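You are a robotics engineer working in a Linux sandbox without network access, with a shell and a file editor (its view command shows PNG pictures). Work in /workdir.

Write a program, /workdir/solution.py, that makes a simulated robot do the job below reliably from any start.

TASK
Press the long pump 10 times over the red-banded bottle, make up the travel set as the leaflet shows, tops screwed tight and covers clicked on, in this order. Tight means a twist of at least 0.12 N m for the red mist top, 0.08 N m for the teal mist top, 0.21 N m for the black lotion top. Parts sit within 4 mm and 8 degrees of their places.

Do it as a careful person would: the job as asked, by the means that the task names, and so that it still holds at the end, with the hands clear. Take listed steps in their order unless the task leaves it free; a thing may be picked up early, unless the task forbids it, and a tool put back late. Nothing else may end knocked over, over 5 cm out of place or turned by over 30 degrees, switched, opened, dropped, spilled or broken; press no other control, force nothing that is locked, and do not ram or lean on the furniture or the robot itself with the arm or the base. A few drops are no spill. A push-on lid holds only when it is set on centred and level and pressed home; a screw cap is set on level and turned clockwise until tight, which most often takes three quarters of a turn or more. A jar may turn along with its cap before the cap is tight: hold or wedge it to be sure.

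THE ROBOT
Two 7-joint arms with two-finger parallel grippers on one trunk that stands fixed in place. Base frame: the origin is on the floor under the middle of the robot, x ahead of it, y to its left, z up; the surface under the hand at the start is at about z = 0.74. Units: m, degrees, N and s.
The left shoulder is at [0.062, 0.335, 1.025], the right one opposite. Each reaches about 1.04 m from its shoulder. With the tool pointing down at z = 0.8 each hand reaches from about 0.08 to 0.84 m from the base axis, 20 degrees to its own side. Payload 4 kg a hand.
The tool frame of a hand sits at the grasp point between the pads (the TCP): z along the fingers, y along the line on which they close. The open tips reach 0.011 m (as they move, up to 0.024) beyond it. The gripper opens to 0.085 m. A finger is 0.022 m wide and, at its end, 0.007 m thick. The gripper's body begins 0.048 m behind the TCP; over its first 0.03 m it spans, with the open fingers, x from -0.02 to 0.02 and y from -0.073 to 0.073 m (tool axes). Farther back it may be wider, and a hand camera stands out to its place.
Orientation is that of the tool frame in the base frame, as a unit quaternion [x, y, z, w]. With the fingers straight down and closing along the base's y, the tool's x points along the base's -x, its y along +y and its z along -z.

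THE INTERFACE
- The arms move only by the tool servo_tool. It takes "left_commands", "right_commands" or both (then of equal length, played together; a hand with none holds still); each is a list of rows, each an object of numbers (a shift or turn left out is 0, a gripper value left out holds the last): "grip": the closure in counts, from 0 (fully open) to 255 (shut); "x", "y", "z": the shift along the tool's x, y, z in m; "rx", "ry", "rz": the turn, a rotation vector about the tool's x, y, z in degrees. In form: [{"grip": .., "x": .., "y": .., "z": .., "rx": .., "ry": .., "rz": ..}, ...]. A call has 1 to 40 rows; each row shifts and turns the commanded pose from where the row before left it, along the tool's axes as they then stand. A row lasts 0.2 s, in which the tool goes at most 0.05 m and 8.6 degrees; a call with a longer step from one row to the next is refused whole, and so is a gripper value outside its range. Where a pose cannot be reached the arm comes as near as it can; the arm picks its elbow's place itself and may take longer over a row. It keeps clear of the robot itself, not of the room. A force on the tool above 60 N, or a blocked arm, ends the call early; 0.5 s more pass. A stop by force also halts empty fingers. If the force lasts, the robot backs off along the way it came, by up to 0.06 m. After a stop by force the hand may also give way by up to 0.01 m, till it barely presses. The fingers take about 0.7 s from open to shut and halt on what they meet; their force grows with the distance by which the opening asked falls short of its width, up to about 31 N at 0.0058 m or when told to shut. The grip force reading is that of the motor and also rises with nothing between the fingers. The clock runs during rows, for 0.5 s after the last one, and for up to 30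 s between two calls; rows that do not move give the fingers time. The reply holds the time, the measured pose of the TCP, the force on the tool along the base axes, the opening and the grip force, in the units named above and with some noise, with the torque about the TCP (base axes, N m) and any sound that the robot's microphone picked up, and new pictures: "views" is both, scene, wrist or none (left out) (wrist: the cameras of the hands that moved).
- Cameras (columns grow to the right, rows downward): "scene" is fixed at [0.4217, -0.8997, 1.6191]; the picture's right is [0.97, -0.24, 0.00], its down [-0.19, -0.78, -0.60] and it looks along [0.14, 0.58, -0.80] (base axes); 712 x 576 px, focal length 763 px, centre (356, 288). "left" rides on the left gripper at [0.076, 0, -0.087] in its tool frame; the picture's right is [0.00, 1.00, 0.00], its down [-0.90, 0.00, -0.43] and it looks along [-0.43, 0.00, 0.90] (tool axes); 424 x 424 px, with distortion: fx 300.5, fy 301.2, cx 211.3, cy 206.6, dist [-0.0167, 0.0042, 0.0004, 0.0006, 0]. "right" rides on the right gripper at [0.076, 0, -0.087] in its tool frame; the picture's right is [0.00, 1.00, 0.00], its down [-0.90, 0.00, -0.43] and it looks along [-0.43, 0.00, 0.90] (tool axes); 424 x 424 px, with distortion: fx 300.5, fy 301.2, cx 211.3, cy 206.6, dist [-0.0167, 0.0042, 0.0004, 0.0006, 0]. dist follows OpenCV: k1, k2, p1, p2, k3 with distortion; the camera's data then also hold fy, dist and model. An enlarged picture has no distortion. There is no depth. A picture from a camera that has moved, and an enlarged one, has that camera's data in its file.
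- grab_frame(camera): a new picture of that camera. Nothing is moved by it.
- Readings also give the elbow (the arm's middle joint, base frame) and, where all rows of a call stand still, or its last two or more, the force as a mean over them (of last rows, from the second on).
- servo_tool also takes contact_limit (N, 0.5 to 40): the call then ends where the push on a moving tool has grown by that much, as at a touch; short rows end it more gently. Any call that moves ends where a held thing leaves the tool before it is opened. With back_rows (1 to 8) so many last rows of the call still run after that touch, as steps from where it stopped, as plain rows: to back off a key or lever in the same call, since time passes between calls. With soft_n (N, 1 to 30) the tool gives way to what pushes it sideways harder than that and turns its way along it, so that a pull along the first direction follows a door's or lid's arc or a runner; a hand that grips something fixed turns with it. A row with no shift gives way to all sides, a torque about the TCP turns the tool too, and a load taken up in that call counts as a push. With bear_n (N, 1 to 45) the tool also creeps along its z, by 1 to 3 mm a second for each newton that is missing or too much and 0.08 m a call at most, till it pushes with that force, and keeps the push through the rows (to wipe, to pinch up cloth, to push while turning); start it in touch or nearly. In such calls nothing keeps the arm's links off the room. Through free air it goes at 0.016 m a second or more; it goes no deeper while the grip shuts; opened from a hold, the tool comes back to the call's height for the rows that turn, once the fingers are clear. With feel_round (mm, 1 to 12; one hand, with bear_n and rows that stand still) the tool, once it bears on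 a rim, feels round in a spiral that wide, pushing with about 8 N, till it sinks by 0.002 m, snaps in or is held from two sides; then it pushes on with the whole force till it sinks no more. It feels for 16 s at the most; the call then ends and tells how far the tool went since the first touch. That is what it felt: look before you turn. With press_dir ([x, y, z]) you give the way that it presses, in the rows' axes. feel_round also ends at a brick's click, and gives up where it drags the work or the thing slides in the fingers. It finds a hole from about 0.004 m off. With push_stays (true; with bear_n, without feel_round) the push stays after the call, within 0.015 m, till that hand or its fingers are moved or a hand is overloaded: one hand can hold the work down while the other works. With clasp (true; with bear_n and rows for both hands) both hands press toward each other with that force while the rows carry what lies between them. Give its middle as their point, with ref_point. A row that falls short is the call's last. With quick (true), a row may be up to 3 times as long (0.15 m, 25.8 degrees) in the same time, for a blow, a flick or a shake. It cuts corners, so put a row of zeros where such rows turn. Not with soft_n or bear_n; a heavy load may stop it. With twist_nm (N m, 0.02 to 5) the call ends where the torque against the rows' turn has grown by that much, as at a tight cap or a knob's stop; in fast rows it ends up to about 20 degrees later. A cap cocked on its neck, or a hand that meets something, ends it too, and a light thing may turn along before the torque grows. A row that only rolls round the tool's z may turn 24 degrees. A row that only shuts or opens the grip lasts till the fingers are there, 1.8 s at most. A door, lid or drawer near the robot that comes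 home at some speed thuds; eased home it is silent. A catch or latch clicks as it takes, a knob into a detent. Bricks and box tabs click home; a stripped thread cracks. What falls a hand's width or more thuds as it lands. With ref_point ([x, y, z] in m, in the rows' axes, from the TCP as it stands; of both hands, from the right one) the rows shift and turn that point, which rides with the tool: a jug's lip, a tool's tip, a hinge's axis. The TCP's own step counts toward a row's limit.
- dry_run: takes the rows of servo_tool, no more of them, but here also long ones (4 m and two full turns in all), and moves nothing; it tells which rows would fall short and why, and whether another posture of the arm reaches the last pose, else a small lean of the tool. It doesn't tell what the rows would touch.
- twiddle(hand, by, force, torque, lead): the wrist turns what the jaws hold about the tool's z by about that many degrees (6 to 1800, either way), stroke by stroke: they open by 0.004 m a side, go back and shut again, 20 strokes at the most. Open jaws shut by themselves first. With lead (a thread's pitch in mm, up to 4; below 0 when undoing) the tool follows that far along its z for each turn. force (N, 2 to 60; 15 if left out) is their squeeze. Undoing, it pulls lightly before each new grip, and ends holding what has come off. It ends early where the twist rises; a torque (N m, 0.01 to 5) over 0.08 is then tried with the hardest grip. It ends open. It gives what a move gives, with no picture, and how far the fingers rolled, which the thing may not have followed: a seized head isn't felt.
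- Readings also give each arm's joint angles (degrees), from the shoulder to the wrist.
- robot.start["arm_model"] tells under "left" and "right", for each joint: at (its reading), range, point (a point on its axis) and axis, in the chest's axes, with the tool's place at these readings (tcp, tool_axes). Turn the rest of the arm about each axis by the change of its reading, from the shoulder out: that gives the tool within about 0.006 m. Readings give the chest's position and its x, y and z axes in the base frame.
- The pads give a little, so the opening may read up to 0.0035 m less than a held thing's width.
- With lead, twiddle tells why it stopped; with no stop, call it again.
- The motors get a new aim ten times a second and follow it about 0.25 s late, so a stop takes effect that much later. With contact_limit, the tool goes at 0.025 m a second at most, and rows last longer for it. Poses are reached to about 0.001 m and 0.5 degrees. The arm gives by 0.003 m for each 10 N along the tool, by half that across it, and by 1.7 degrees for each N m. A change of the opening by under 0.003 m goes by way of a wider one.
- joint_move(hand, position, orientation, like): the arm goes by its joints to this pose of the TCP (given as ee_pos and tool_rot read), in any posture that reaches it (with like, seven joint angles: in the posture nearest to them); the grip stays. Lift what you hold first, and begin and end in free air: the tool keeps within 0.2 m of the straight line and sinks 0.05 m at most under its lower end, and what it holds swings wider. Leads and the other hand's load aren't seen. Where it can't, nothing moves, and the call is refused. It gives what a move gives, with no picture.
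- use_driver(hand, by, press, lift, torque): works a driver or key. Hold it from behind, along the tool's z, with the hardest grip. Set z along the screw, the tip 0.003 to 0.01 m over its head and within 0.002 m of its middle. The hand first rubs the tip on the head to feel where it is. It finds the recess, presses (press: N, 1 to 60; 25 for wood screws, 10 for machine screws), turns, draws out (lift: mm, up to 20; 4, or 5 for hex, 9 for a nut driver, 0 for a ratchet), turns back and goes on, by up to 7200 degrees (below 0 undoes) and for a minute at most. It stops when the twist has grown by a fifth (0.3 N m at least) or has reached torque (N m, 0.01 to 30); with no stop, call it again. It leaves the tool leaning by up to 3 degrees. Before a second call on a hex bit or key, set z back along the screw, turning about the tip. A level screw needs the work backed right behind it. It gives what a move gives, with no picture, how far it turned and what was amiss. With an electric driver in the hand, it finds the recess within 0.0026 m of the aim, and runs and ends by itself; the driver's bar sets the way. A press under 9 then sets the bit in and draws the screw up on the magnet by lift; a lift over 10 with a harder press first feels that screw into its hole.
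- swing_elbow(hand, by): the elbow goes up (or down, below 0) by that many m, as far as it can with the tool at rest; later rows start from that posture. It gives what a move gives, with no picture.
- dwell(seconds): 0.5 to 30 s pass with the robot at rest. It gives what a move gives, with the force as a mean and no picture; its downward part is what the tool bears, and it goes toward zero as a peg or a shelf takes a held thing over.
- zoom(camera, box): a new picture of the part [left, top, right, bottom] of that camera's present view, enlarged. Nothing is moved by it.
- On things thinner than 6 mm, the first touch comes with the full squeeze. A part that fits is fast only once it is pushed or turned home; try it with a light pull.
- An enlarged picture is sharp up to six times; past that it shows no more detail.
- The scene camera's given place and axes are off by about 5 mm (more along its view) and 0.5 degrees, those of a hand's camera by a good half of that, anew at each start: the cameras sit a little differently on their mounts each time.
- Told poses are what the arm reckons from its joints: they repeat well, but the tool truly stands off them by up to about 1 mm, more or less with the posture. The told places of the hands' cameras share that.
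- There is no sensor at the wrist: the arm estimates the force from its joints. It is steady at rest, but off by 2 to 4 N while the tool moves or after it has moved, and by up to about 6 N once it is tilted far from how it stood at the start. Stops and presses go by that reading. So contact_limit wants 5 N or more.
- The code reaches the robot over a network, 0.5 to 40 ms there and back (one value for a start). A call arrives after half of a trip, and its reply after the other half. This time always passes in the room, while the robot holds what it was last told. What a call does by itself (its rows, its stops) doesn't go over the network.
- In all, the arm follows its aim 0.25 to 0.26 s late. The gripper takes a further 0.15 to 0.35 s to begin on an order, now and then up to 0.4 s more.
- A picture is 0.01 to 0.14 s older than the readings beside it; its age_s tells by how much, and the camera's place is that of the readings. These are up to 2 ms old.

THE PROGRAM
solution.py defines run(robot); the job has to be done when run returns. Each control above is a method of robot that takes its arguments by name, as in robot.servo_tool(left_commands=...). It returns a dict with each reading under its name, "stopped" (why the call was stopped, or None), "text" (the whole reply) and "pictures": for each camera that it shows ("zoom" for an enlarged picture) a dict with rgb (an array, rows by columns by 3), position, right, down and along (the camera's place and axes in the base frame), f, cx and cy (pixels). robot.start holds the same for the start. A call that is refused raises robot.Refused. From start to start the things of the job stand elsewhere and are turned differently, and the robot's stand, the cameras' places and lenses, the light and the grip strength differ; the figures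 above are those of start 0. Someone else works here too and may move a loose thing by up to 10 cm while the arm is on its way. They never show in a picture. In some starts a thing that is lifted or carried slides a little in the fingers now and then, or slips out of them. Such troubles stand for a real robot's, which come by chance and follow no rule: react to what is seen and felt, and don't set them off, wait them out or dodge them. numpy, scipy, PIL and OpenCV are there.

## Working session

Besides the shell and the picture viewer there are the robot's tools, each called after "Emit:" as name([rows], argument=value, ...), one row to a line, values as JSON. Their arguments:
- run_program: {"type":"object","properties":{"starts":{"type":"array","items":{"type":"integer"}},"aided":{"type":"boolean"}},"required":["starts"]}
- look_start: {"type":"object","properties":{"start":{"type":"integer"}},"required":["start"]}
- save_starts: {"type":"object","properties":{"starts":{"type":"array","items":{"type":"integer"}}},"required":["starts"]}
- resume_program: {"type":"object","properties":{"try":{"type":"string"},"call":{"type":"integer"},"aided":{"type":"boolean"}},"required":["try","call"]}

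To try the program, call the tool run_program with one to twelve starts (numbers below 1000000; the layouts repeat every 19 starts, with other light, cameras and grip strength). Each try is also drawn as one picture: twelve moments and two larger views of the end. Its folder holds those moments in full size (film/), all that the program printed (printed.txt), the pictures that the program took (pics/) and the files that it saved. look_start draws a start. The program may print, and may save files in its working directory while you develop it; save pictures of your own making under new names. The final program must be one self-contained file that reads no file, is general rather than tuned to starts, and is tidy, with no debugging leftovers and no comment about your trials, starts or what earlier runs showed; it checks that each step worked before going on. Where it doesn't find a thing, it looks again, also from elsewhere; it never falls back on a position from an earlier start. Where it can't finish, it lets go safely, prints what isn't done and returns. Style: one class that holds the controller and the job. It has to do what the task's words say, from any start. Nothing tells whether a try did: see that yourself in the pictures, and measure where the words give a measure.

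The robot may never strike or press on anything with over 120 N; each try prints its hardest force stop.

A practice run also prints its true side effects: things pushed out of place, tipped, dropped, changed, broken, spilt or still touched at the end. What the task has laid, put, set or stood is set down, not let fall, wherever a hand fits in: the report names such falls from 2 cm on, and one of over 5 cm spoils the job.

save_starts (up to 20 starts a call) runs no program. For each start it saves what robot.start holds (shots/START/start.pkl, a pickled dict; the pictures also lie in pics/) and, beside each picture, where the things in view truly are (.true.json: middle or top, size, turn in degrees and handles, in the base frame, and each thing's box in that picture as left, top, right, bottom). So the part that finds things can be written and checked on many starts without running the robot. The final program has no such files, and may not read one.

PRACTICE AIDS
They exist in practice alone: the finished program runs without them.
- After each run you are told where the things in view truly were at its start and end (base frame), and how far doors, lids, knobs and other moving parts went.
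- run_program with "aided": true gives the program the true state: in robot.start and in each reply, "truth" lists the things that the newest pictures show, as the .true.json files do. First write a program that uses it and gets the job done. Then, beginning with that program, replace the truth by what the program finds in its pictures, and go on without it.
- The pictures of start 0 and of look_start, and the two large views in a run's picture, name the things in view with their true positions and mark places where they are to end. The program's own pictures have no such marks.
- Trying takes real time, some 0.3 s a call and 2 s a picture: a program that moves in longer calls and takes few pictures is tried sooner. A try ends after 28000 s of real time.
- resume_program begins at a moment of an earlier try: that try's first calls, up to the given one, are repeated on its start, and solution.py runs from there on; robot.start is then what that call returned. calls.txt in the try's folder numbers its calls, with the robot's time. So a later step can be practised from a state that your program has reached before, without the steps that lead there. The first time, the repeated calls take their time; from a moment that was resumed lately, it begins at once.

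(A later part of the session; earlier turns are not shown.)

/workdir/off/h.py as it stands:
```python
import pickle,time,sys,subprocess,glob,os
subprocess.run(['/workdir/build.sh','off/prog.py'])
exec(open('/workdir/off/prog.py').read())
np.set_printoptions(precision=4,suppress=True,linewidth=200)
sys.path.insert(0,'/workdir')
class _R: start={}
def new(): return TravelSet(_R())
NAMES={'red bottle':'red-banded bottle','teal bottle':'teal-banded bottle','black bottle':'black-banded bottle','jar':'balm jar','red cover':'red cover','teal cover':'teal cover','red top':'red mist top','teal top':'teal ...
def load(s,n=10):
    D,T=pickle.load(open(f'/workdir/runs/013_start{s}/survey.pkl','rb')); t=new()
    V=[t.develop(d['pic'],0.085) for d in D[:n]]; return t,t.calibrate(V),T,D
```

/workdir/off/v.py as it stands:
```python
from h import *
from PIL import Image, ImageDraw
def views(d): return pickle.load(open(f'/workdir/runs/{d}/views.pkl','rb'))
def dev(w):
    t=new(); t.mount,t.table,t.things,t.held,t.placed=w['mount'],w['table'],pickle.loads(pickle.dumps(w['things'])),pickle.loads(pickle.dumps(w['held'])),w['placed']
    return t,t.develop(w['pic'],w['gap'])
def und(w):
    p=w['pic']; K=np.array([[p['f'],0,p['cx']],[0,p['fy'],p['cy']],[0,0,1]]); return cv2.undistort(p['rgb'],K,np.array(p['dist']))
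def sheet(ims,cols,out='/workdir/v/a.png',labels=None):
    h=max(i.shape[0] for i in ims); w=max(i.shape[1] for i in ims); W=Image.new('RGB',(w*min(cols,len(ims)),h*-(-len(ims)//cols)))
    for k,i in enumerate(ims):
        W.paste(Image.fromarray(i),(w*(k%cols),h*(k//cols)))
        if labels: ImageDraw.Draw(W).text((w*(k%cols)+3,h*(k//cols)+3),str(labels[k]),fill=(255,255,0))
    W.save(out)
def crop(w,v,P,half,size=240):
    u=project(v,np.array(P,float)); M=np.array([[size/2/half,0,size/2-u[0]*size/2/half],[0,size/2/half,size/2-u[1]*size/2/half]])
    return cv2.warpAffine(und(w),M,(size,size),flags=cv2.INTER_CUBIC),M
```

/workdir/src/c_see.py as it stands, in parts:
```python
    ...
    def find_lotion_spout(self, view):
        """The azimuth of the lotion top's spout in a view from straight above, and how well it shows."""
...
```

```bash
cd /workdir && export PYTHONPATH=$PYTHONPATH:off OMP_NUM_THREADS=1 && grep -B2 -A1 -E "slipped out" runs/024_start20/log.txt | sed 's/ \+/ /g; s/ j \[[^]]*\]//' | cut -c1-170; grep -E "IN HAND|STOP|left the tool" runs/024_start20/log.txt | grep -E "IN HAND|left the tool" | sed 's/ \+/ /g; s/ j \[[^]]*\]//' | cut -c1-150 | head; cat > off/lot.py <<'E'
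from v import *
def lots():
    for d in sorted(glob.glob('runs/02[3-9]_start*')+glob.glob('runs/0[3-9]?_start*')):
        if not os.path.exists(d+'/views.pkl'): continue
        for w in views(d[5:]):
            T=w['truth'].get('black lotion top')
            if T and abs(w['pose'][4]+10)<1 and not w['held'] and 'black top' in w['placed'] and w['pose'][2]<0.93 and w['title'] in('the black top','turning the lotion spout'): yield d[5:],w,T
if __name__=='__main__':
    L=list(lots()); pickle.dump(L,open('off/lots.pkl','wb')); ims=[];lab=[]
    for d,w,T in L:
        if w['title']!='the black top': continue
        t,v=dev(w); top=t.things['black top']; r=t.find_lotion_spout(v)
        if r[1]<0.235:
            im,M=crop(w,v,np.r_[top['place'],top['base']+0.03],60,300)
            ims.append(im); lab.append('%s hand %.0f true %s est %.0f %.2f'%(d[9:],w['pose'][3],T.get('yaw'),*r))
    sheet(ims,5,labels=lab)
E
python3 off/lot.py
```

```text
 ~ IN HAND red-banded bottle [102.1 1.7 -49. ] [0.48, -0.401, 0.786] yaw -108.0 tilt 0
 cpu 1.2
!!! filling the red bottle: the red bottle slipped out of the fingers
== 1 filling the red bottle call 43 clock 89.3
--
 ~ IN HAND red cover [ 27.8 -65.3 107.2] [0.547, -0.277, 0.754] yaw -6.0 tilt 0
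 cpu 0.7
!!! the red cover: the red cover slipped out of the fingers
== 12 the red cover call 523 clock 784.9
 #43 89.3 r14 [ 0.5275 -0.488 0.8579] y299.6 p50.2 F [-2.0, -2.7, -1.8] Tz 0.34 g 0.0 stopped in row 8 (right hand): the held thing left the tool; the
 ~ IN HAND red-banded bottle [102.1 1.7 -49. ] [0.48, -0.401, 0.786] yaw -108.0 tilt 0
 ~ IN HAND red mist top [-2.7 1.8 1.1] [0.558, -0.424, 0.811] yaw -17.0 tilt 1
 ~ IN HAND teal mist top [-2.9 1.3 0.7] [0.519, -0.447, 0.811] yaw -7.0 tilt 1
 ~ IN HAND black lotion top [ 3.8 -1.7 0.3] [0.479, -0.472, 0.811] yaw 47.0 tilt 1
 ~ IN HAND black lotion top [-3.2 0. 0.9] [0.478, -0.472, 0.81] yaw 45.0 tilt 1
 #523 784.9 r10 [ 0.5548 -0.3478 0.8818] y209.5 p-0.1 F [-2.3, -2.5, 2.0] Tz 0.04 g 0.0 stopped in row 7 (right hand): the held thing left the tool; t
 ~ IN HAND red cover [ 27.8 -65.3 107.2] [0.547, -0.277, 0.754] yaw -6.0 tilt 0
```

View /workdir/v/a.png

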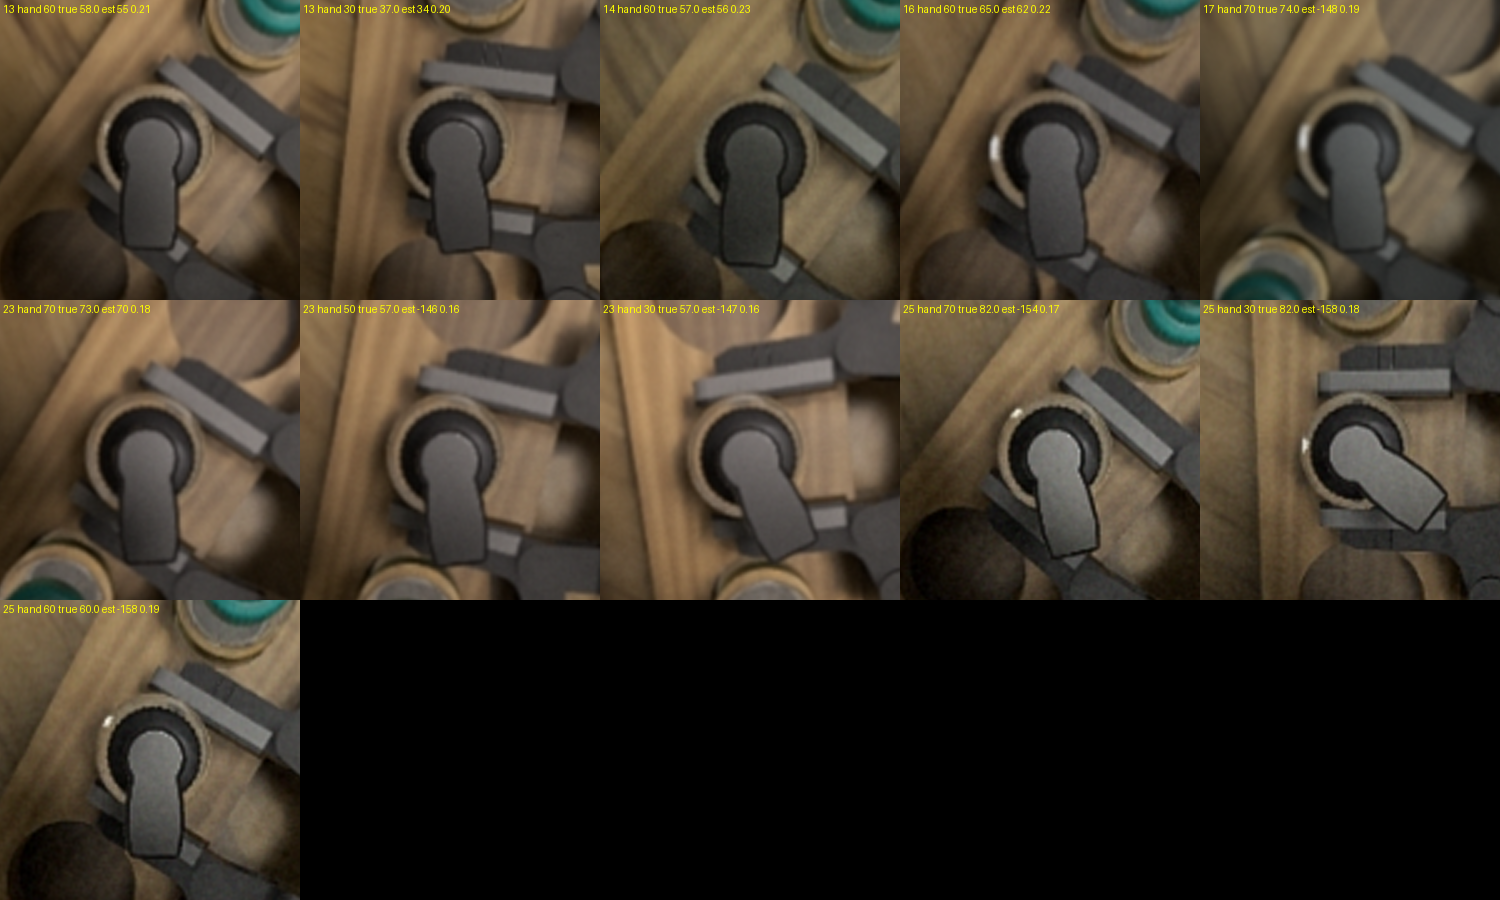

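```bash
cd /workdir; wc -l src/*; cat src/a_head.py; cat src/b_move.py
```

```text
  258 src/a_head.py
  233 src/b_move.py
  354 src/c_see.py
  543 src/d_job.py
 1388 total
"""Fill the red-banded bottle and make up the travel set.

The right hand does the work and its camera does all the looking.  The left hand holds each
bottle while its top is screwed on.  A pose is (x, y, z, yaw, pitch): at yaw 0 and pitch 0 the
fingers point down with the camera on the robot's side; pitch leans them away from the camera.
"""
import itertools
from functools import partial

import cv2
import numpy as np
from scipy import ndimage
from scipy.optimize import least_squares
from scipy.spatial.distance import cdist
from scipy.spatial.transform import Rotation

TABLE = 0.74
SHOULDER = {'left': np.array([0.062, 0.335, 1.025]), 'right': np.array([0.062, -0.335, 1.025])}
CAMERA, CAMERA_AXIS = np.array([0.076, 0, -0.087]), np.array([-0.429, 0, 0.903])    # in the tool's frame
SURVEY = [(0.36, -0.60, 1.06, -20, 10), (0.56, -0.52, 1.04, 0, 25), (0.54, -0.40, 1.03, 10, 30),
          (0.48, -0.26, 1.06, 70, 20), (0.56, -0.36, 1.05, 70, 25), (0.50, -0.44, 1.05, 90, 25),
          (0.54, -0.50, 1.08, 175, 15), (0.56, -0.36, 1.08, 190, 15), (0.44, -0.06, 1.05, 270, 0),
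          (0.56, -0.48, 1.07, 270, 20), (0.68, -0.42, 1.04, 285, 25)]
LEFT_PARK = (0.40, 0.40, 1.15)
# Where each hand starts its work, and the arm's joint angles there.
READY = {'left': np.array([0.43, 0.02, 0.99, 90, -80]), 'right': np.array([0.43, -0.50, 1.14, 0, 0])}
POSTURE = {'left': [20, 48, 22, 124, 84, -95, -11], 'right': [7, 16, 45, 76, -11, 92, -143]}
YAWS = np.arange(-40.0, 390, 10)
PITCHES = (0, 10, -10, 20, -20, 30, -30, 40, -40, 50)
STROKE = (290, 200, 110)                # the right hand's yaws on a top, from the left hand's heading
MAP_ORIGIN, MAP_SIZE, MAP_STEP = np.array([0.10, -1.00]), np.array([1.00, 1.30]), 0.005
WORK_MIDDLE, WORK_HALF = np.array([0.58, -0.42]), np.array([0.34, 0.46])

COLOURS = ('red', 'teal', 'black')
THINGS = ['pump', 'red bottle', 'teal bottle', 'black bottle', 'jar', 'red cover', 'teal cover',
          'red top', 'teal top', 'black top', 'caddy']
HOLES = {'red': -0.075, 'teal': -0.027, 'black': 0.021, 'jar': 0.073}   # along the caddy
CADDY_TOP = 0.030
BOTTLE_TALL = 0.091
RACK_TOP = 0.080
PUMP_TALL, PUMP_STROKE, SPOUT_REACH, PUMP_PRESSES = 0.208, 0.020, 0.062, 10
TUBE_LONG = 0.073
THREAD_PITCH, THREAD_TURN = 0.003, 540
TRIAL_PULL, TRIAL_TURN = 0.016, 30      # how far a top is pulled up and turned to feel whether it is tight
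LEFT_GAP = 0.038                        # the left hand's opening between the bottles
TOP_SET = 0.0847                        # a top's collar over its bottle's foot, before it is screwed down
# The height of each kind of thing's foot over the table, once it is in the set.
SEATS = {'bottle': 0.006, 'jar': 0.006, 'top': 0.0858, 'cover': 0.0991}

# How each kind of thing is gripped: its width, the room beside each finger, how far the finger
# tips reach past its axis, and the height over its foot that the fingers stay above.
GRIPS = {'bottle': (0.031, 0.008, 0.016, 0.047), 'top': (0.023, 0.006, 0.006, 0.002),
         'cover': (0.0185, 0.009, 0.009, 0.010), 'jar': (0.042, 0.008, 0.008, 0.028),
         'caddy': (0.068, 0.008, 0.012, 0.007)}
LIFTS = {'bottle': 0.015, 'top': TUBE_LONG + 0.012, 'cover': 0.02, 'jar': 0.02, 'caddy': 0.015}
# The least likeness at which a kind of thing counts as seen.
SURE = {'bottle': 0.18, 'top': 0.35, 'cover': 0.5, 'jar': 0.35, 'pump': 0.22, 'caddy': 0.45,
        'mark': 0.18, 'spout': 0.2, 'lotion spout': 0.17}
# Upright parts of each kind: (middle along it, half length, half width, rounding, low, high).
PARTS = {'bottle': [(0, 0, 0, 0.0157, 0, 0.076), (0, 0, 0, 0.0105, 0.076, BOTTLE_TALL)],
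         'top': [(0, 0, 0, 0.0115, 0, 0.015), (0, 0, 0, 0.008, 0.015, 0.039), (0, 0, 0, 0.002, -TUBE_LONG, 0)],
         'spout': [(0.012, 0.009, 0, 0.006, 0.027, 0.036)],
         'cover': [(0, 0, 0, 0.0095, 0, 0.028)], 'jar': [(0, 0, 0, 0.021, 0, 0.043)],
         'caddy': [(0, 0.1075, 0.034, 0, 0, CADDY_TOP)], 'rack': [(0, 0.035, 0.075, 0, 0, RACK_TOP - 0.002)],
         'pump': [(0, 0, 0, 0.037, 0, 0.140), (0, 0, 0, 0.017, 0.140, 0.170), (0, 0, 0, 0.013, 0.170, PUMP_TALL),
                  (0.032, 0.030, 0, 0.008, 0.190, PUMP_TALL)],
         'leaflet': [(0.1 + 0.5 * low, 0.1, 0.22, 0, low, low + 0.02) for low in np.arange(0, 0.27, 0.02)]}

# Colours are (red over green, green over blue, brightness) as logarithms, less those of the table.
# A tint gives the weights by which it stands out at an edge, then its lower and upper bounds.
TINTS = {'red': [(3, 0, 0), (0.35, -9, -9), (9, 0.4, 9)],
         'teal': [(-3, 0, 0), (-9, -0.65, -9), (-0.42, 0.05, 9)],
         'black': [(0, 0, -1.7), (-0.3, -9, -9), (0.2, 9, -0.6)],
         'grey': [(-4, -4, 0), (-0.4, -0.65, -9), (-0.06, -0.15, 9)],
         'light': [(0, 0, 4), (-9, -9, -9), (9, 9, 9)],
         'shade': [(0, 0, -2.5), (-9, -9, -9), (9, 9, 9)]}


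def arc(tint, radius, height, first, last, count, inward=(-1, 0), alone=True):
    """Outline points on a level ring; angles count from the side that faces the camera.

    inward is the step in (radius, height) onto the tinted side; alone says that the tint
    does not go on beyond the edge.
    """
    return [[radius, height, angle, *inward, alone, *np.ravel(TINTS[tint])]
            for angle in np.linspace(first, last, count)]


def flanks(tint, radius, low, high, count):
    """Outline points on the two sides of an upright cylinder."""
    return [row for height in np.linspace(low, high, count)
            for row in arc(tint, radius, height, -90, 90, 2)]


def outlines():
    """The outline of each thing, with heights counted from the face that it stands on."""
    shapes = {
        'jar': arc('grey', 0.0205, 0.043, 95, 265, 14) + arc('grey', 0.021, 0.0405, -65, 65, 8, alone=False)
        + arc('grey', 0.021, 0.0, -50, 50, 4, (0, 1)),
        'pump': arc('black', 0.0162, 0.144, -80, 80, 10) + flanks('black', 0.0162, 0.146, 0.157, 3)
        + arc('black', 0.013, PUMP_TALL, 110, 250, 8),
        'hole': arc('shade', 0.0164, CADDY_TOP, -170, 170, 20, alone=False),
        'big hole': arc('shade', 0.0219, CADDY_TOP, -170, 170, 20, alone=False),
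        'neck': arc('light', 0.0105, 0.0787, -90, 90, 14, alone=False)
        + arc('light', 0.0093, 0.0797, -90, 90, 14, (1, 0), alone=False),
    }
    for tint in COLOURS:
        shapes[tint + ' bottle'] = (arc(tint, 0.0156, 0.0360, -60, 60, 10, (0, 1))
                                    + arc(tint, 0.0156, 0.0538, -60, 60, 10, (0, -1))
                                    + flanks(tint, 0.0156, 0.042, 0.048, 2) + shapes['neck'][::3])
        shapes[tint + ' top'] = arc(tint, 0.0111, 0.001, -80, 80, 10) + flanks(tint, 0.0111, 0.003, 0.012, 3)
    shapes['black top'] += arc('black', 0.0075, 0.035, 120, 240, 5)
    for tint in COLOURS[:2]:
        shapes[tint + ' top'] += arc(tint, 0.0059, 0.0388, 90, 270, 8)
        shapes[tint + ' cover'] = arc(tint, 0.0087, 0.028, -171, 171, 20)
    return {name: np.array(rows, float) for name, rows in shapes.items()}


def heading(degrees):
    """The level unit vector of an azimuth."""
    angle = np.radians(degrees)
    return np.stack([np.cos(angle), np.sin(angle)], -1)


def azimuth(vector):
    return np.degrees(np.arctan2(vector[..., 1], vector[..., 0]))


def wrap(degrees):
    return (degrees + 180) % 360 - 180


def grid(centre, half, step):
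    """A grid of places about a centre, as rows x columns x 2."""
    half = np.broadcast_to(half, 2)
    axes = [c + step * np.arange(-round(h / step), round(h / step) + 1) for c, h in zip(centre, half)]
    return np.dstack(np.meshgrid(*axes, indexing='ij'))


def project(view, points):
    """Pixels of points in a picture; points behind the camera land far outside it."""
    seen = (points - view['place']) @ (view['lens'] @ view['axes']).T
    return (seen[..., :2] / np.maximum(seen[..., 2:], 1e-4)).astype(np.float32)


def cast(view, pixels, height):
    """Where the rays through pixels meet a level plane."""
    rays = np.c_[pixels, np.ones(len(pixels))] @ np.linalg.inv(view['lens']).T @ view['axes']
    return view['place'] + rays * (height - view['place'][2]) / rays[:, 2:]


def sample(image, pixels):
    """The image's values at an array of pixels."""
    flat = np.clip(pixels.reshape(-1, 2), -1, 1000)
    padded = np.resize(flat, (-(-len(flat) // 1024), 1024, 2))
    values = cv2.remap(image, padded, None, cv2.INTER_LINEAR, borderMode=cv2.BORDER_REPLICATE)
    return values.reshape(-1, *image.shape[2:])[:len(flat)].reshape(pixels.shape[:-1] + image.shape[2:])


def warmth(view, places, height):
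    """How light and wood-coloured a picture is at places on a level plane."""
    points = np.concatenate([places, np.full_like(places[..., :1], height)], -1)
    return sample(view['image'], project(view, points)) @ [2, 2, 1]


def in_sight(view, pixels):
    """Which pixels lie in the picture and clear of the fingers."""
    aside, row = np.abs(pixels[..., 0] - view['lens'][0, 2]), pixels[..., 1]
    between = aside < 2100 * view['gap'] / 2 + 5
    return (aside < 205) & (row > 4) & (row < np.where(between, 390, 230 + 200 * view['gap']))


def kind_of(name):
    return name.split()[-1]


def attitude(poses):
    """The tool's rotation at one pose or many."""
    angles = np.asarray(poses, float)[..., 3:5] * [1, -1]
    return Rotation.from_euler('ZY', angles, degrees=True) * Rotation.from_quat([0, 1, 0, 0])


def shifted(poses, level=(0, 0), up=0.0, back=0.0):
    """Poses moved by a level step, upward, and back along the fingers."""
    poses = np.array(poses, float)
    poses[..., :3] += attitude(poses).apply([0, 0, -back]) + [0, 0, up]
    poses[..., :2] += level
    return poses


def densify(path, step, turn):
    """The poses along a path of straight legs, at most a step and a turn apart."""
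    legs = [np.array(path[:1], float)]
    for start, end in zip(path, path[1:]):
        change = np.subtract(end, start)
        count = max(np.linalg.norm(change[:3]) / step, np.hypot(*change[3:]) / turn, 1)
        legs.append(np.linspace(start, end, int(np.ceil(count)) + 1)[1:])
    return np.vstack(legs)


def best_first(poses, costs):
    """The poses that will do, in the order of their costs."""
    order = np.argsort(costs)
    return np.asarray(poses)[order[np.isfinite(costs[order])]]


def finger_tip(gap):
    """How far the finger tips reach beyond the TCP at an opening."""
    return np.sqrt(0.0575 ** 2 - (gap / 2 - 0.0057) ** 2) - 0.033


def hand_balls(gap):
    """The hand at an opening, as balls (x, y, z, radius) in the tool's frame."""
    half, tip = gap / 2, finger_tip(gap)
    swing = 0.68 - 9.4 * gap
    knuckle = np.array([0.0306 + 0.0317 * np.cos(swing), -0.083 + 0.0317 * np.sin(swing)])
    joint = np.array([half + 0.0255, tip - 0.0505])
    finger = [(0.0075, half + 0.0035, tip - 0.0035, 0.0035), (0.0075, half + 0.0035, tip - 0.013, 0.0035),
              (0.006, half + 0.006, tip - 0.026, 0.006), (0.006, half + 0.015, tip - 0.039, 0.007),
              (0.006, *joint, 0.007), (0.005, *(joint + knuckle) / 2, 0.008), (0.005, *knuckle, 0.008),
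              (0.013, half / 2 + 0.011, tip / 2 - 0.06, 0.007)]
    balls = [(a * x, b * y, z, radius) for x, y, z, radius in finger for a in (-1, 1) for b in (-1, 1)]
    balls += [(0, y, -0.068, 0.02) for y in (-0.02, 0, 0.02)]
    balls += [(0, 0, -0.105, 0.04), (0, 0, -0.14, 0.044), (0, 0, -0.19, 0.048), (0, 0, -0.25, 0.048),
              (0, 0, -0.31, 0.06), (0.076, 0, -0.098, 0.026), (0.055, 0, -0.125, 0.026),
              (0.068, -0.025, -0.165, 0.03), (0.068, 0.025, -0.165, 0.03), (-0.05, 0, -0.105, 0.022)]
    return np.array(balls)


def open_gap(name):
    width, spare = GRIPS[kind_of(name)][:2]
    return width + 2 * spare


def gripping(name, place, base, yaw, pitch):
    """The poses in which the fingers grip a thing that stands at a place."""
    width, _, past, floor = GRIPS[kind_of(name)]
    lean = np.radians(pitch)
    height = base + floor + 0.011 * np.abs(np.sin(lean)) + past * np.cos(lean)
    poses = np.stack(np.broadcast_arrays(place[..., 0], place[..., 1], height, yaw, pitch), -1)
    return shifted(poses, back=finger_tip(width) - past)


def parts_of(name):
    return PARTS[kind_of(name)] + (PARTS['spout'] if name == 'black top' else [])


def skin_of(name, yaw):
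    """Points on a thing's surface, from the middle of its foot."""
    points = []
    for middle, long, wide, rounding, low, high in parts_of(name):
        for along, side in itertools.product(np.unique(np.linspace(-long, long, 9)), {-wide, wide}):
            ring = ((middle + along) * heading(yaw) + side * heading(yaw + 90)
                    + np.unique(rounding * heading(np.arange(0, 360, 60)), axis=0))
            points += [(*place, height) for place in ring for height in np.linspace(low, high, 3)]
    return np.array(points)


class TravelSet:
    """The controller and the job.  A step that cannot go on raises RuntimeError."""

    def __init__(self, robot):
        self.robot = robot
        self.now = dict(robot.start)
        self.shapes = outlines()
        self.mount, self.table = np.zeros(6), TABLE
        self.things = {}        # name: {'place': (x, y), 'base': height of its foot, 'yaw': degrees}
        self.held = None        # the right hand's load: {'name', 'foot': in the tool's frame, 'turn', 'pitch'}
        self.slots = {}         # where each top hangs in the rack
        self.placed = []        # the things that are in the set
        self.left_holds = False # whether the left hand's fingers are about a bottle
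        self.way = None         # the heading from which the left hand reaches the caddy
        self.clutter = None     # distances to whatever else stands on the table
        self.table_edge = 0.3
        self.presses = 0
        self.heard = ''         # the sounds since this was last cleared

    # ---------------------------------------------------------------- moving

    def frame(self, hand='right'):
        return np.array(self.now[hand + '_ee_pos'], float), Rotation.from_quat(self.now[hand + '_tool_rot'])

    def pose(self, hand='right'):
        """The hand's pose, with the yaw counted on as the last joint stands."""
        place, rotation = self.frame(hand)
        yaw = azimuth(rotation.apply([0, 1, 0])) - 90
        fingers = rotation.apply([0, 0, 1])
        roll = self.now[hand + '_joint angles'][6]
        near = azimuth(place - SHOULDER[hand]) + 180 + (roll if hand == 'right' else -roll)
        pitch = np.degrees(np.arctan2(fingers[:2] @ heading(yaw), -fingers[2]))
        return np.r_[place, near + wrap(yaw - near), pitch]

    def gap(self, hand='right'):
        return self.now[hand + '_finger_gap']

    def servo(self, hand, rows, **options):
        """Play rows; gives why they were stopped, or None."""
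        for first in range(0, len(rows), 40):
            self.now.update(self.robot.servo_tool(**{hand + '_commands': rows[first:first + 40]}, **options))
            self.heard += self.now['text'].partition('heard:')[2].partition('\n')[0]
            if self.now['stopped']:
                break
        if self.held:
            self.track_load()
        return self.now['stopped']

    def track_load(self):
        """Note where the held thing is now; it is an error if it has left the fingers."""
        name = self.held['name']
        if self.gap() < 0.45 * GRIPS[kind_of(name)][0]:
            self.held = None
            self.things[name]['base'] = self.table + RACK_TOP * (kind_of(name) == 'top')
            raise RuntimeError(f'the {name} slipped out of the fingers')
        place, rotation = self.frame()
        foot = place + rotation.apply(self.held['foot'])
        self.things[name] = {'place': foot[:2], 'base': foot[2], 'yaw': wrap(self.pose()[3] + self.held['turn'])}

    def rows(self, hand, path, step, turn):
        """The rows that lead from where the hand is through the poses of a path."""
        poses = densify([self.pose(hand), *path], step, turn)
        rotations = Rotation.concatenate([self.frame(hand)[1], attitude(poses[1:])])
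        shifts = rotations[:-1].inv().apply(np.diff(poses[:, :3], axis=0))
        turns = (rotations[:-1].inv() * rotations[1:]).as_rotvec(degrees=True)
        return [dict(zip(('x', 'y', 'z', 'rx', 'ry', 'rz'), map(float, row))) for row in np.c_[shifts, turns]]

    def move(self, path, hand='right', step=0.04, gap=None, **options):
        """Go through poses in straight legs; gives why the hand was stopped, or None."""
        rows = self.rows(hand, path, step, 8.0)
        if gap is not None:
            rows[0]['grip'] = self.counts(gap)
        return self.servo(hand, rows, **options)

    def glide(self, path, hand='right', **options):
        """A move through free air, which nothing should stop."""
        stopped = self.move(path, hand, **options)
        if stopped or np.linalg.norm(self.frame(hand)[0] - path[-1][:3]) > 0.02:
            raise RuntimeError(f'the {hand} hand fell short: {stopped}')

    def settle(self, pose, hand='right', point=(0, 0, 0)):
        """Go to a nearby pose, and correct until a point of the tool is where that pose puts it."""
        aim = pose[:3] + attitude(pose).apply(point)
        self.glide([pose], hand, step=0.02)
        for _ in range(3):
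            place, rotation = self.frame(hand)
            error = aim - place - rotation.apply(point)
            if np.linalg.norm(error[:2]) < 0.0006 and abs(error[2]) < 0.0015:
                break
            self.nudge(0.5 * error, hand)

    def nudge(self, shift, hand='right', rows=1, **options):
        """Shift the commanded pose by a step in base axes."""
        step = self.frame(hand)[1].inv().apply(shift) / rows
        return self.servo(hand, [dict(zip('xyz', map(float, step)))] * rows, **options)

    @staticmethod
    def counts(gap):
        return int(np.interp(gap, [0, 0.0184, 0.0312, 0.0583, 0.085], [255, 200, 160, 80, 0]))

    def fingers(self, gap, hand='right'):
        self.servo(hand, [{'grip': self.counts(gap)}])

    def get_ready(self, hand):
        """Swing an arm into the posture from which it works."""
        pose = READY[hand]
        self.now.update(self.robot.joint_move(hand=hand, position=pose[:3].tolist(), like=POSTURE[hand],
                                              orientation=attitude(pose).as_quat().tolist()))

    def in_reach(self, path, hand='right'):
        rows = self.rows(hand, path, 0.15, 40)
        try:
            return 'short' not in self.robot.dry_run(**{hand + '_commands': rows})['text']
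        except self.robot.Refused:
            return False

    # ---------------------------------------------------------------- planning

    def distances(self, points, skip, hand):
        """How far points are from the table, the things on it and the other hand, up to 0.1 m."""
        nearest = np.minimum(points[:, 2] - self.table, 0.1)
        if self.clutter is not None:
            cells = (points - np.r_[MAP_ORIGIN, self.table]) / MAP_STEP
            nearest = np.minimum(nearest, ndimage.map_coordinates(self.clutter, cells.T, order=1, mode='nearest'))
        for name, thing in self.things.items():
            if name in skip or (self.held and name == self.held['name']):
                continue
            offset = points[:, :2] - thing['place']
            close = np.flatnonzero((offset ** 2).sum(1) < (0.45 if name == 'leaflet' else 0.2) ** 2)
            along, side = (offset[close] @ heading(thing['yaw'] + turn) for turn in (0, 90))
            height = points[close, 2] - thing['base']
            for middle, long, wide, rounding, low, high in parts_of(name):
                level = np.hypot(np.maximum(np.abs(along - middle) - long, 0), np.maximum(np.abs(side) - wide, 0))
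                upright = np.maximum(np.maximum(low - height, height - high), 0)
                nearest[close] = np.minimum(nearest[close], np.hypot(np.maximum(level - rounding, 0), upright))
        other = 'left' if hand == 'right' else 'right'
        if other not in skip:
            place, rotation = self.frame(other)
            balls = hand_balls(self.gap(other))
            close = np.flatnonzero(np.linalg.norm(points - place - rotation.apply([0, 0, -0.15]), axis=1) < 0.32)
            apart = cdist(points[close], place + rotation.apply(balls[:, :3])) - balls[:, 3]
            nearest[close] = np.minimum(nearest[close], apart.min(1))
        return nearest

    def room(self, poses, balls, skip=(), hand='right'):
        """The clearance of each ball at each pose."""
        poses = np.atleast_2d(poses)
        points = poses[:, None, :3] + balls[:, :3] @ attitude(poses).as_matrix().transpose(0, 2, 1)
        return self.distances(points.reshape(-1, 3), skip, hand).reshape(len(poses), -1) - balls[:, 3]

    @staticmethod
    def strain(poses, hand='right'):
        """How near the arm is to its limits at each pose: 0 at ease, 1 at about the limit."""
        poses = np.atleast_2d(poses)
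        fingers = attitude(poses).apply([0, 0, 1])
        wrist = poses[:, :3] - 0.3095 * fingers - SHOULDER[hand]
        span = np.linalg.norm(wrist, axis=1)
        limits = [(span - (0.67 if hand == 'right' else 0.61)) / 0.06, (0.32 - span) / 0.06, np.zeros(len(poses))]
        if hand == 'right':
            dip = np.arccos(np.clip((span ** 2 - 0.078) / (0.629 * span), -1, 1)) - np.arcsin(wrist[:, 2] / span)
            forearm = np.c_[heading(azimuth(wrist)) * np.cos(dip)[:, None], -np.sin(dip)]
            bend = np.degrees(np.arccos(np.clip((forearm * fingers).sum(1), -1, 1)))
            limits += [(np.abs(poses[:, 3] - azimuth(wrist) - 180) - 150) / 40, (bend - 100) / 17]
        return np.max(limits, 0)

    def hazard(self, poses, balls, skip=(), hand='right'):
        """A cost for each pose that grows as it nears things or the arm's limits; inf if it won't do."""
        room, strain = self.room(poses, balls, skip, hand), self.strain(poses, hand)
        nearness = np.clip(1 - room / 0.03, 0, 1) / np.maximum(room, 1e-4) * (0.001 + 0.12 * balls[:, 3]).clip(0, 0.004)
        return np.where((room.min(1) > 0.001) & (strain < 1), nearness.sum(1) + 0.5 * strain ** 2, np.inf)

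    def load_balls(self):
        """The held thing as points in the tool's frame."""
        if not self.held:
            return np.zeros((0, 4))
        skin = attitude([0, 0, 0, 0, self.held['pitch']]).inv().apply(skin_of(self.held['name'], self.held['turn']))
        return np.c_[skin + self.held['foot'], np.zeros(len(skin))]

    def come_clear(self):
        """Raise the right hand straight out of whatever it or its load is on or in."""
        balls = np.vstack([hand_balls(self.gap()), self.load_balls()])
        for _ in range(3):
            poses = np.array([shifted(self.pose(), up=up) for up in np.arange(0, 0.13, 0.005)])
            first = (self.room(poses, balls).min(1) > 0.003).argmax()
            if first:
                self.move([poses[first]], step=0.01)

    def route(self, goal, hand, gap):
        """A way to a pose that keeps clear of everything, rising or drawing back as needed, or None."""
        start = self.pose(hand)
        balls = hand_balls(self.gap(hand))
        if gap is not None:
            balls = np.unique(np.vstack([balls, hand_balls(gap)]), axis=0)
        if hand == 'right':
            balls = np.vstack([balls, self.load_balls()])

        def toll(path):
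            poses = densify(path, 0.012, 5)[1:]
            leaving = (np.abs(poses - start) < [0.007, 0.007, 0.007, 3, 3]).all(1)
            costs = np.where(leaving, 0, self.hazard(poses, balls, hand=hand))
            return np.linalg.norm(np.diff(path, axis=0)[:, :3], axis=1).sum() + 0.1 * costs.sum()

        def exits(pose):
            inward = SHOULDER[hand][:2] - pose[:2]
            inward *= 0.12 / np.linalg.norm(inward)
            rear = -0.09 * heading(pose[3]) * np.sign(pose[4] + 1)
            ways = [way for up in (0, 0.04, 0.08, 0.13, 0.19) for way in (
                [shifted(pose, up=up)], [shifted(pose, inward, up)],
                [shifted(pose, rear, min(up, 0.02)), shifted(pose, rear, up)])]
            return [(toll([pose, *way]), way) for way in ways]

        pairs = [(cost + more, out, back[::-1]) for (cost, out), (more, back) in itertools.product(exits(start), exits(goal))]
        bounds = [ends + np.linalg.norm(out[-1][:3] - back[0][:3]) for ends, out, back in pairs]
        ways = []
        for index in np.argsort(bounds):
            if bounds[index] > (ways[2][0] if len(ways) > 2 else 99):
                break
            ends, out, back = pairs[index]
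            ways = sorted(ways + [(ends + toll([out[-1], back[0]]), [*out, *back, goal])], key=lambda way: way[0])
        for cost, path in ways[:8]:
            path = [b for a, b in zip([start] + path, path) if np.abs(b - a).max() > 1e-6] or [goal]
            if np.isfinite(cost) and self.in_reach(path, hand):
                return path
        return None

    def travel(self, goals, hand='right', gap=None):
        """Go to the first of these poses to which there is a clear way; gives which it was."""
        for index, goal in enumerate(np.reshape(goals, (-1, 5))[:10]):
            path = self.route(goal, hand, gap)
            if path:
                self.glide(path, hand, step=0.025 if self.held else 0.04, gap=gap)
                return index
        raise RuntimeError(f'the {hand} hand has no clear way')
```

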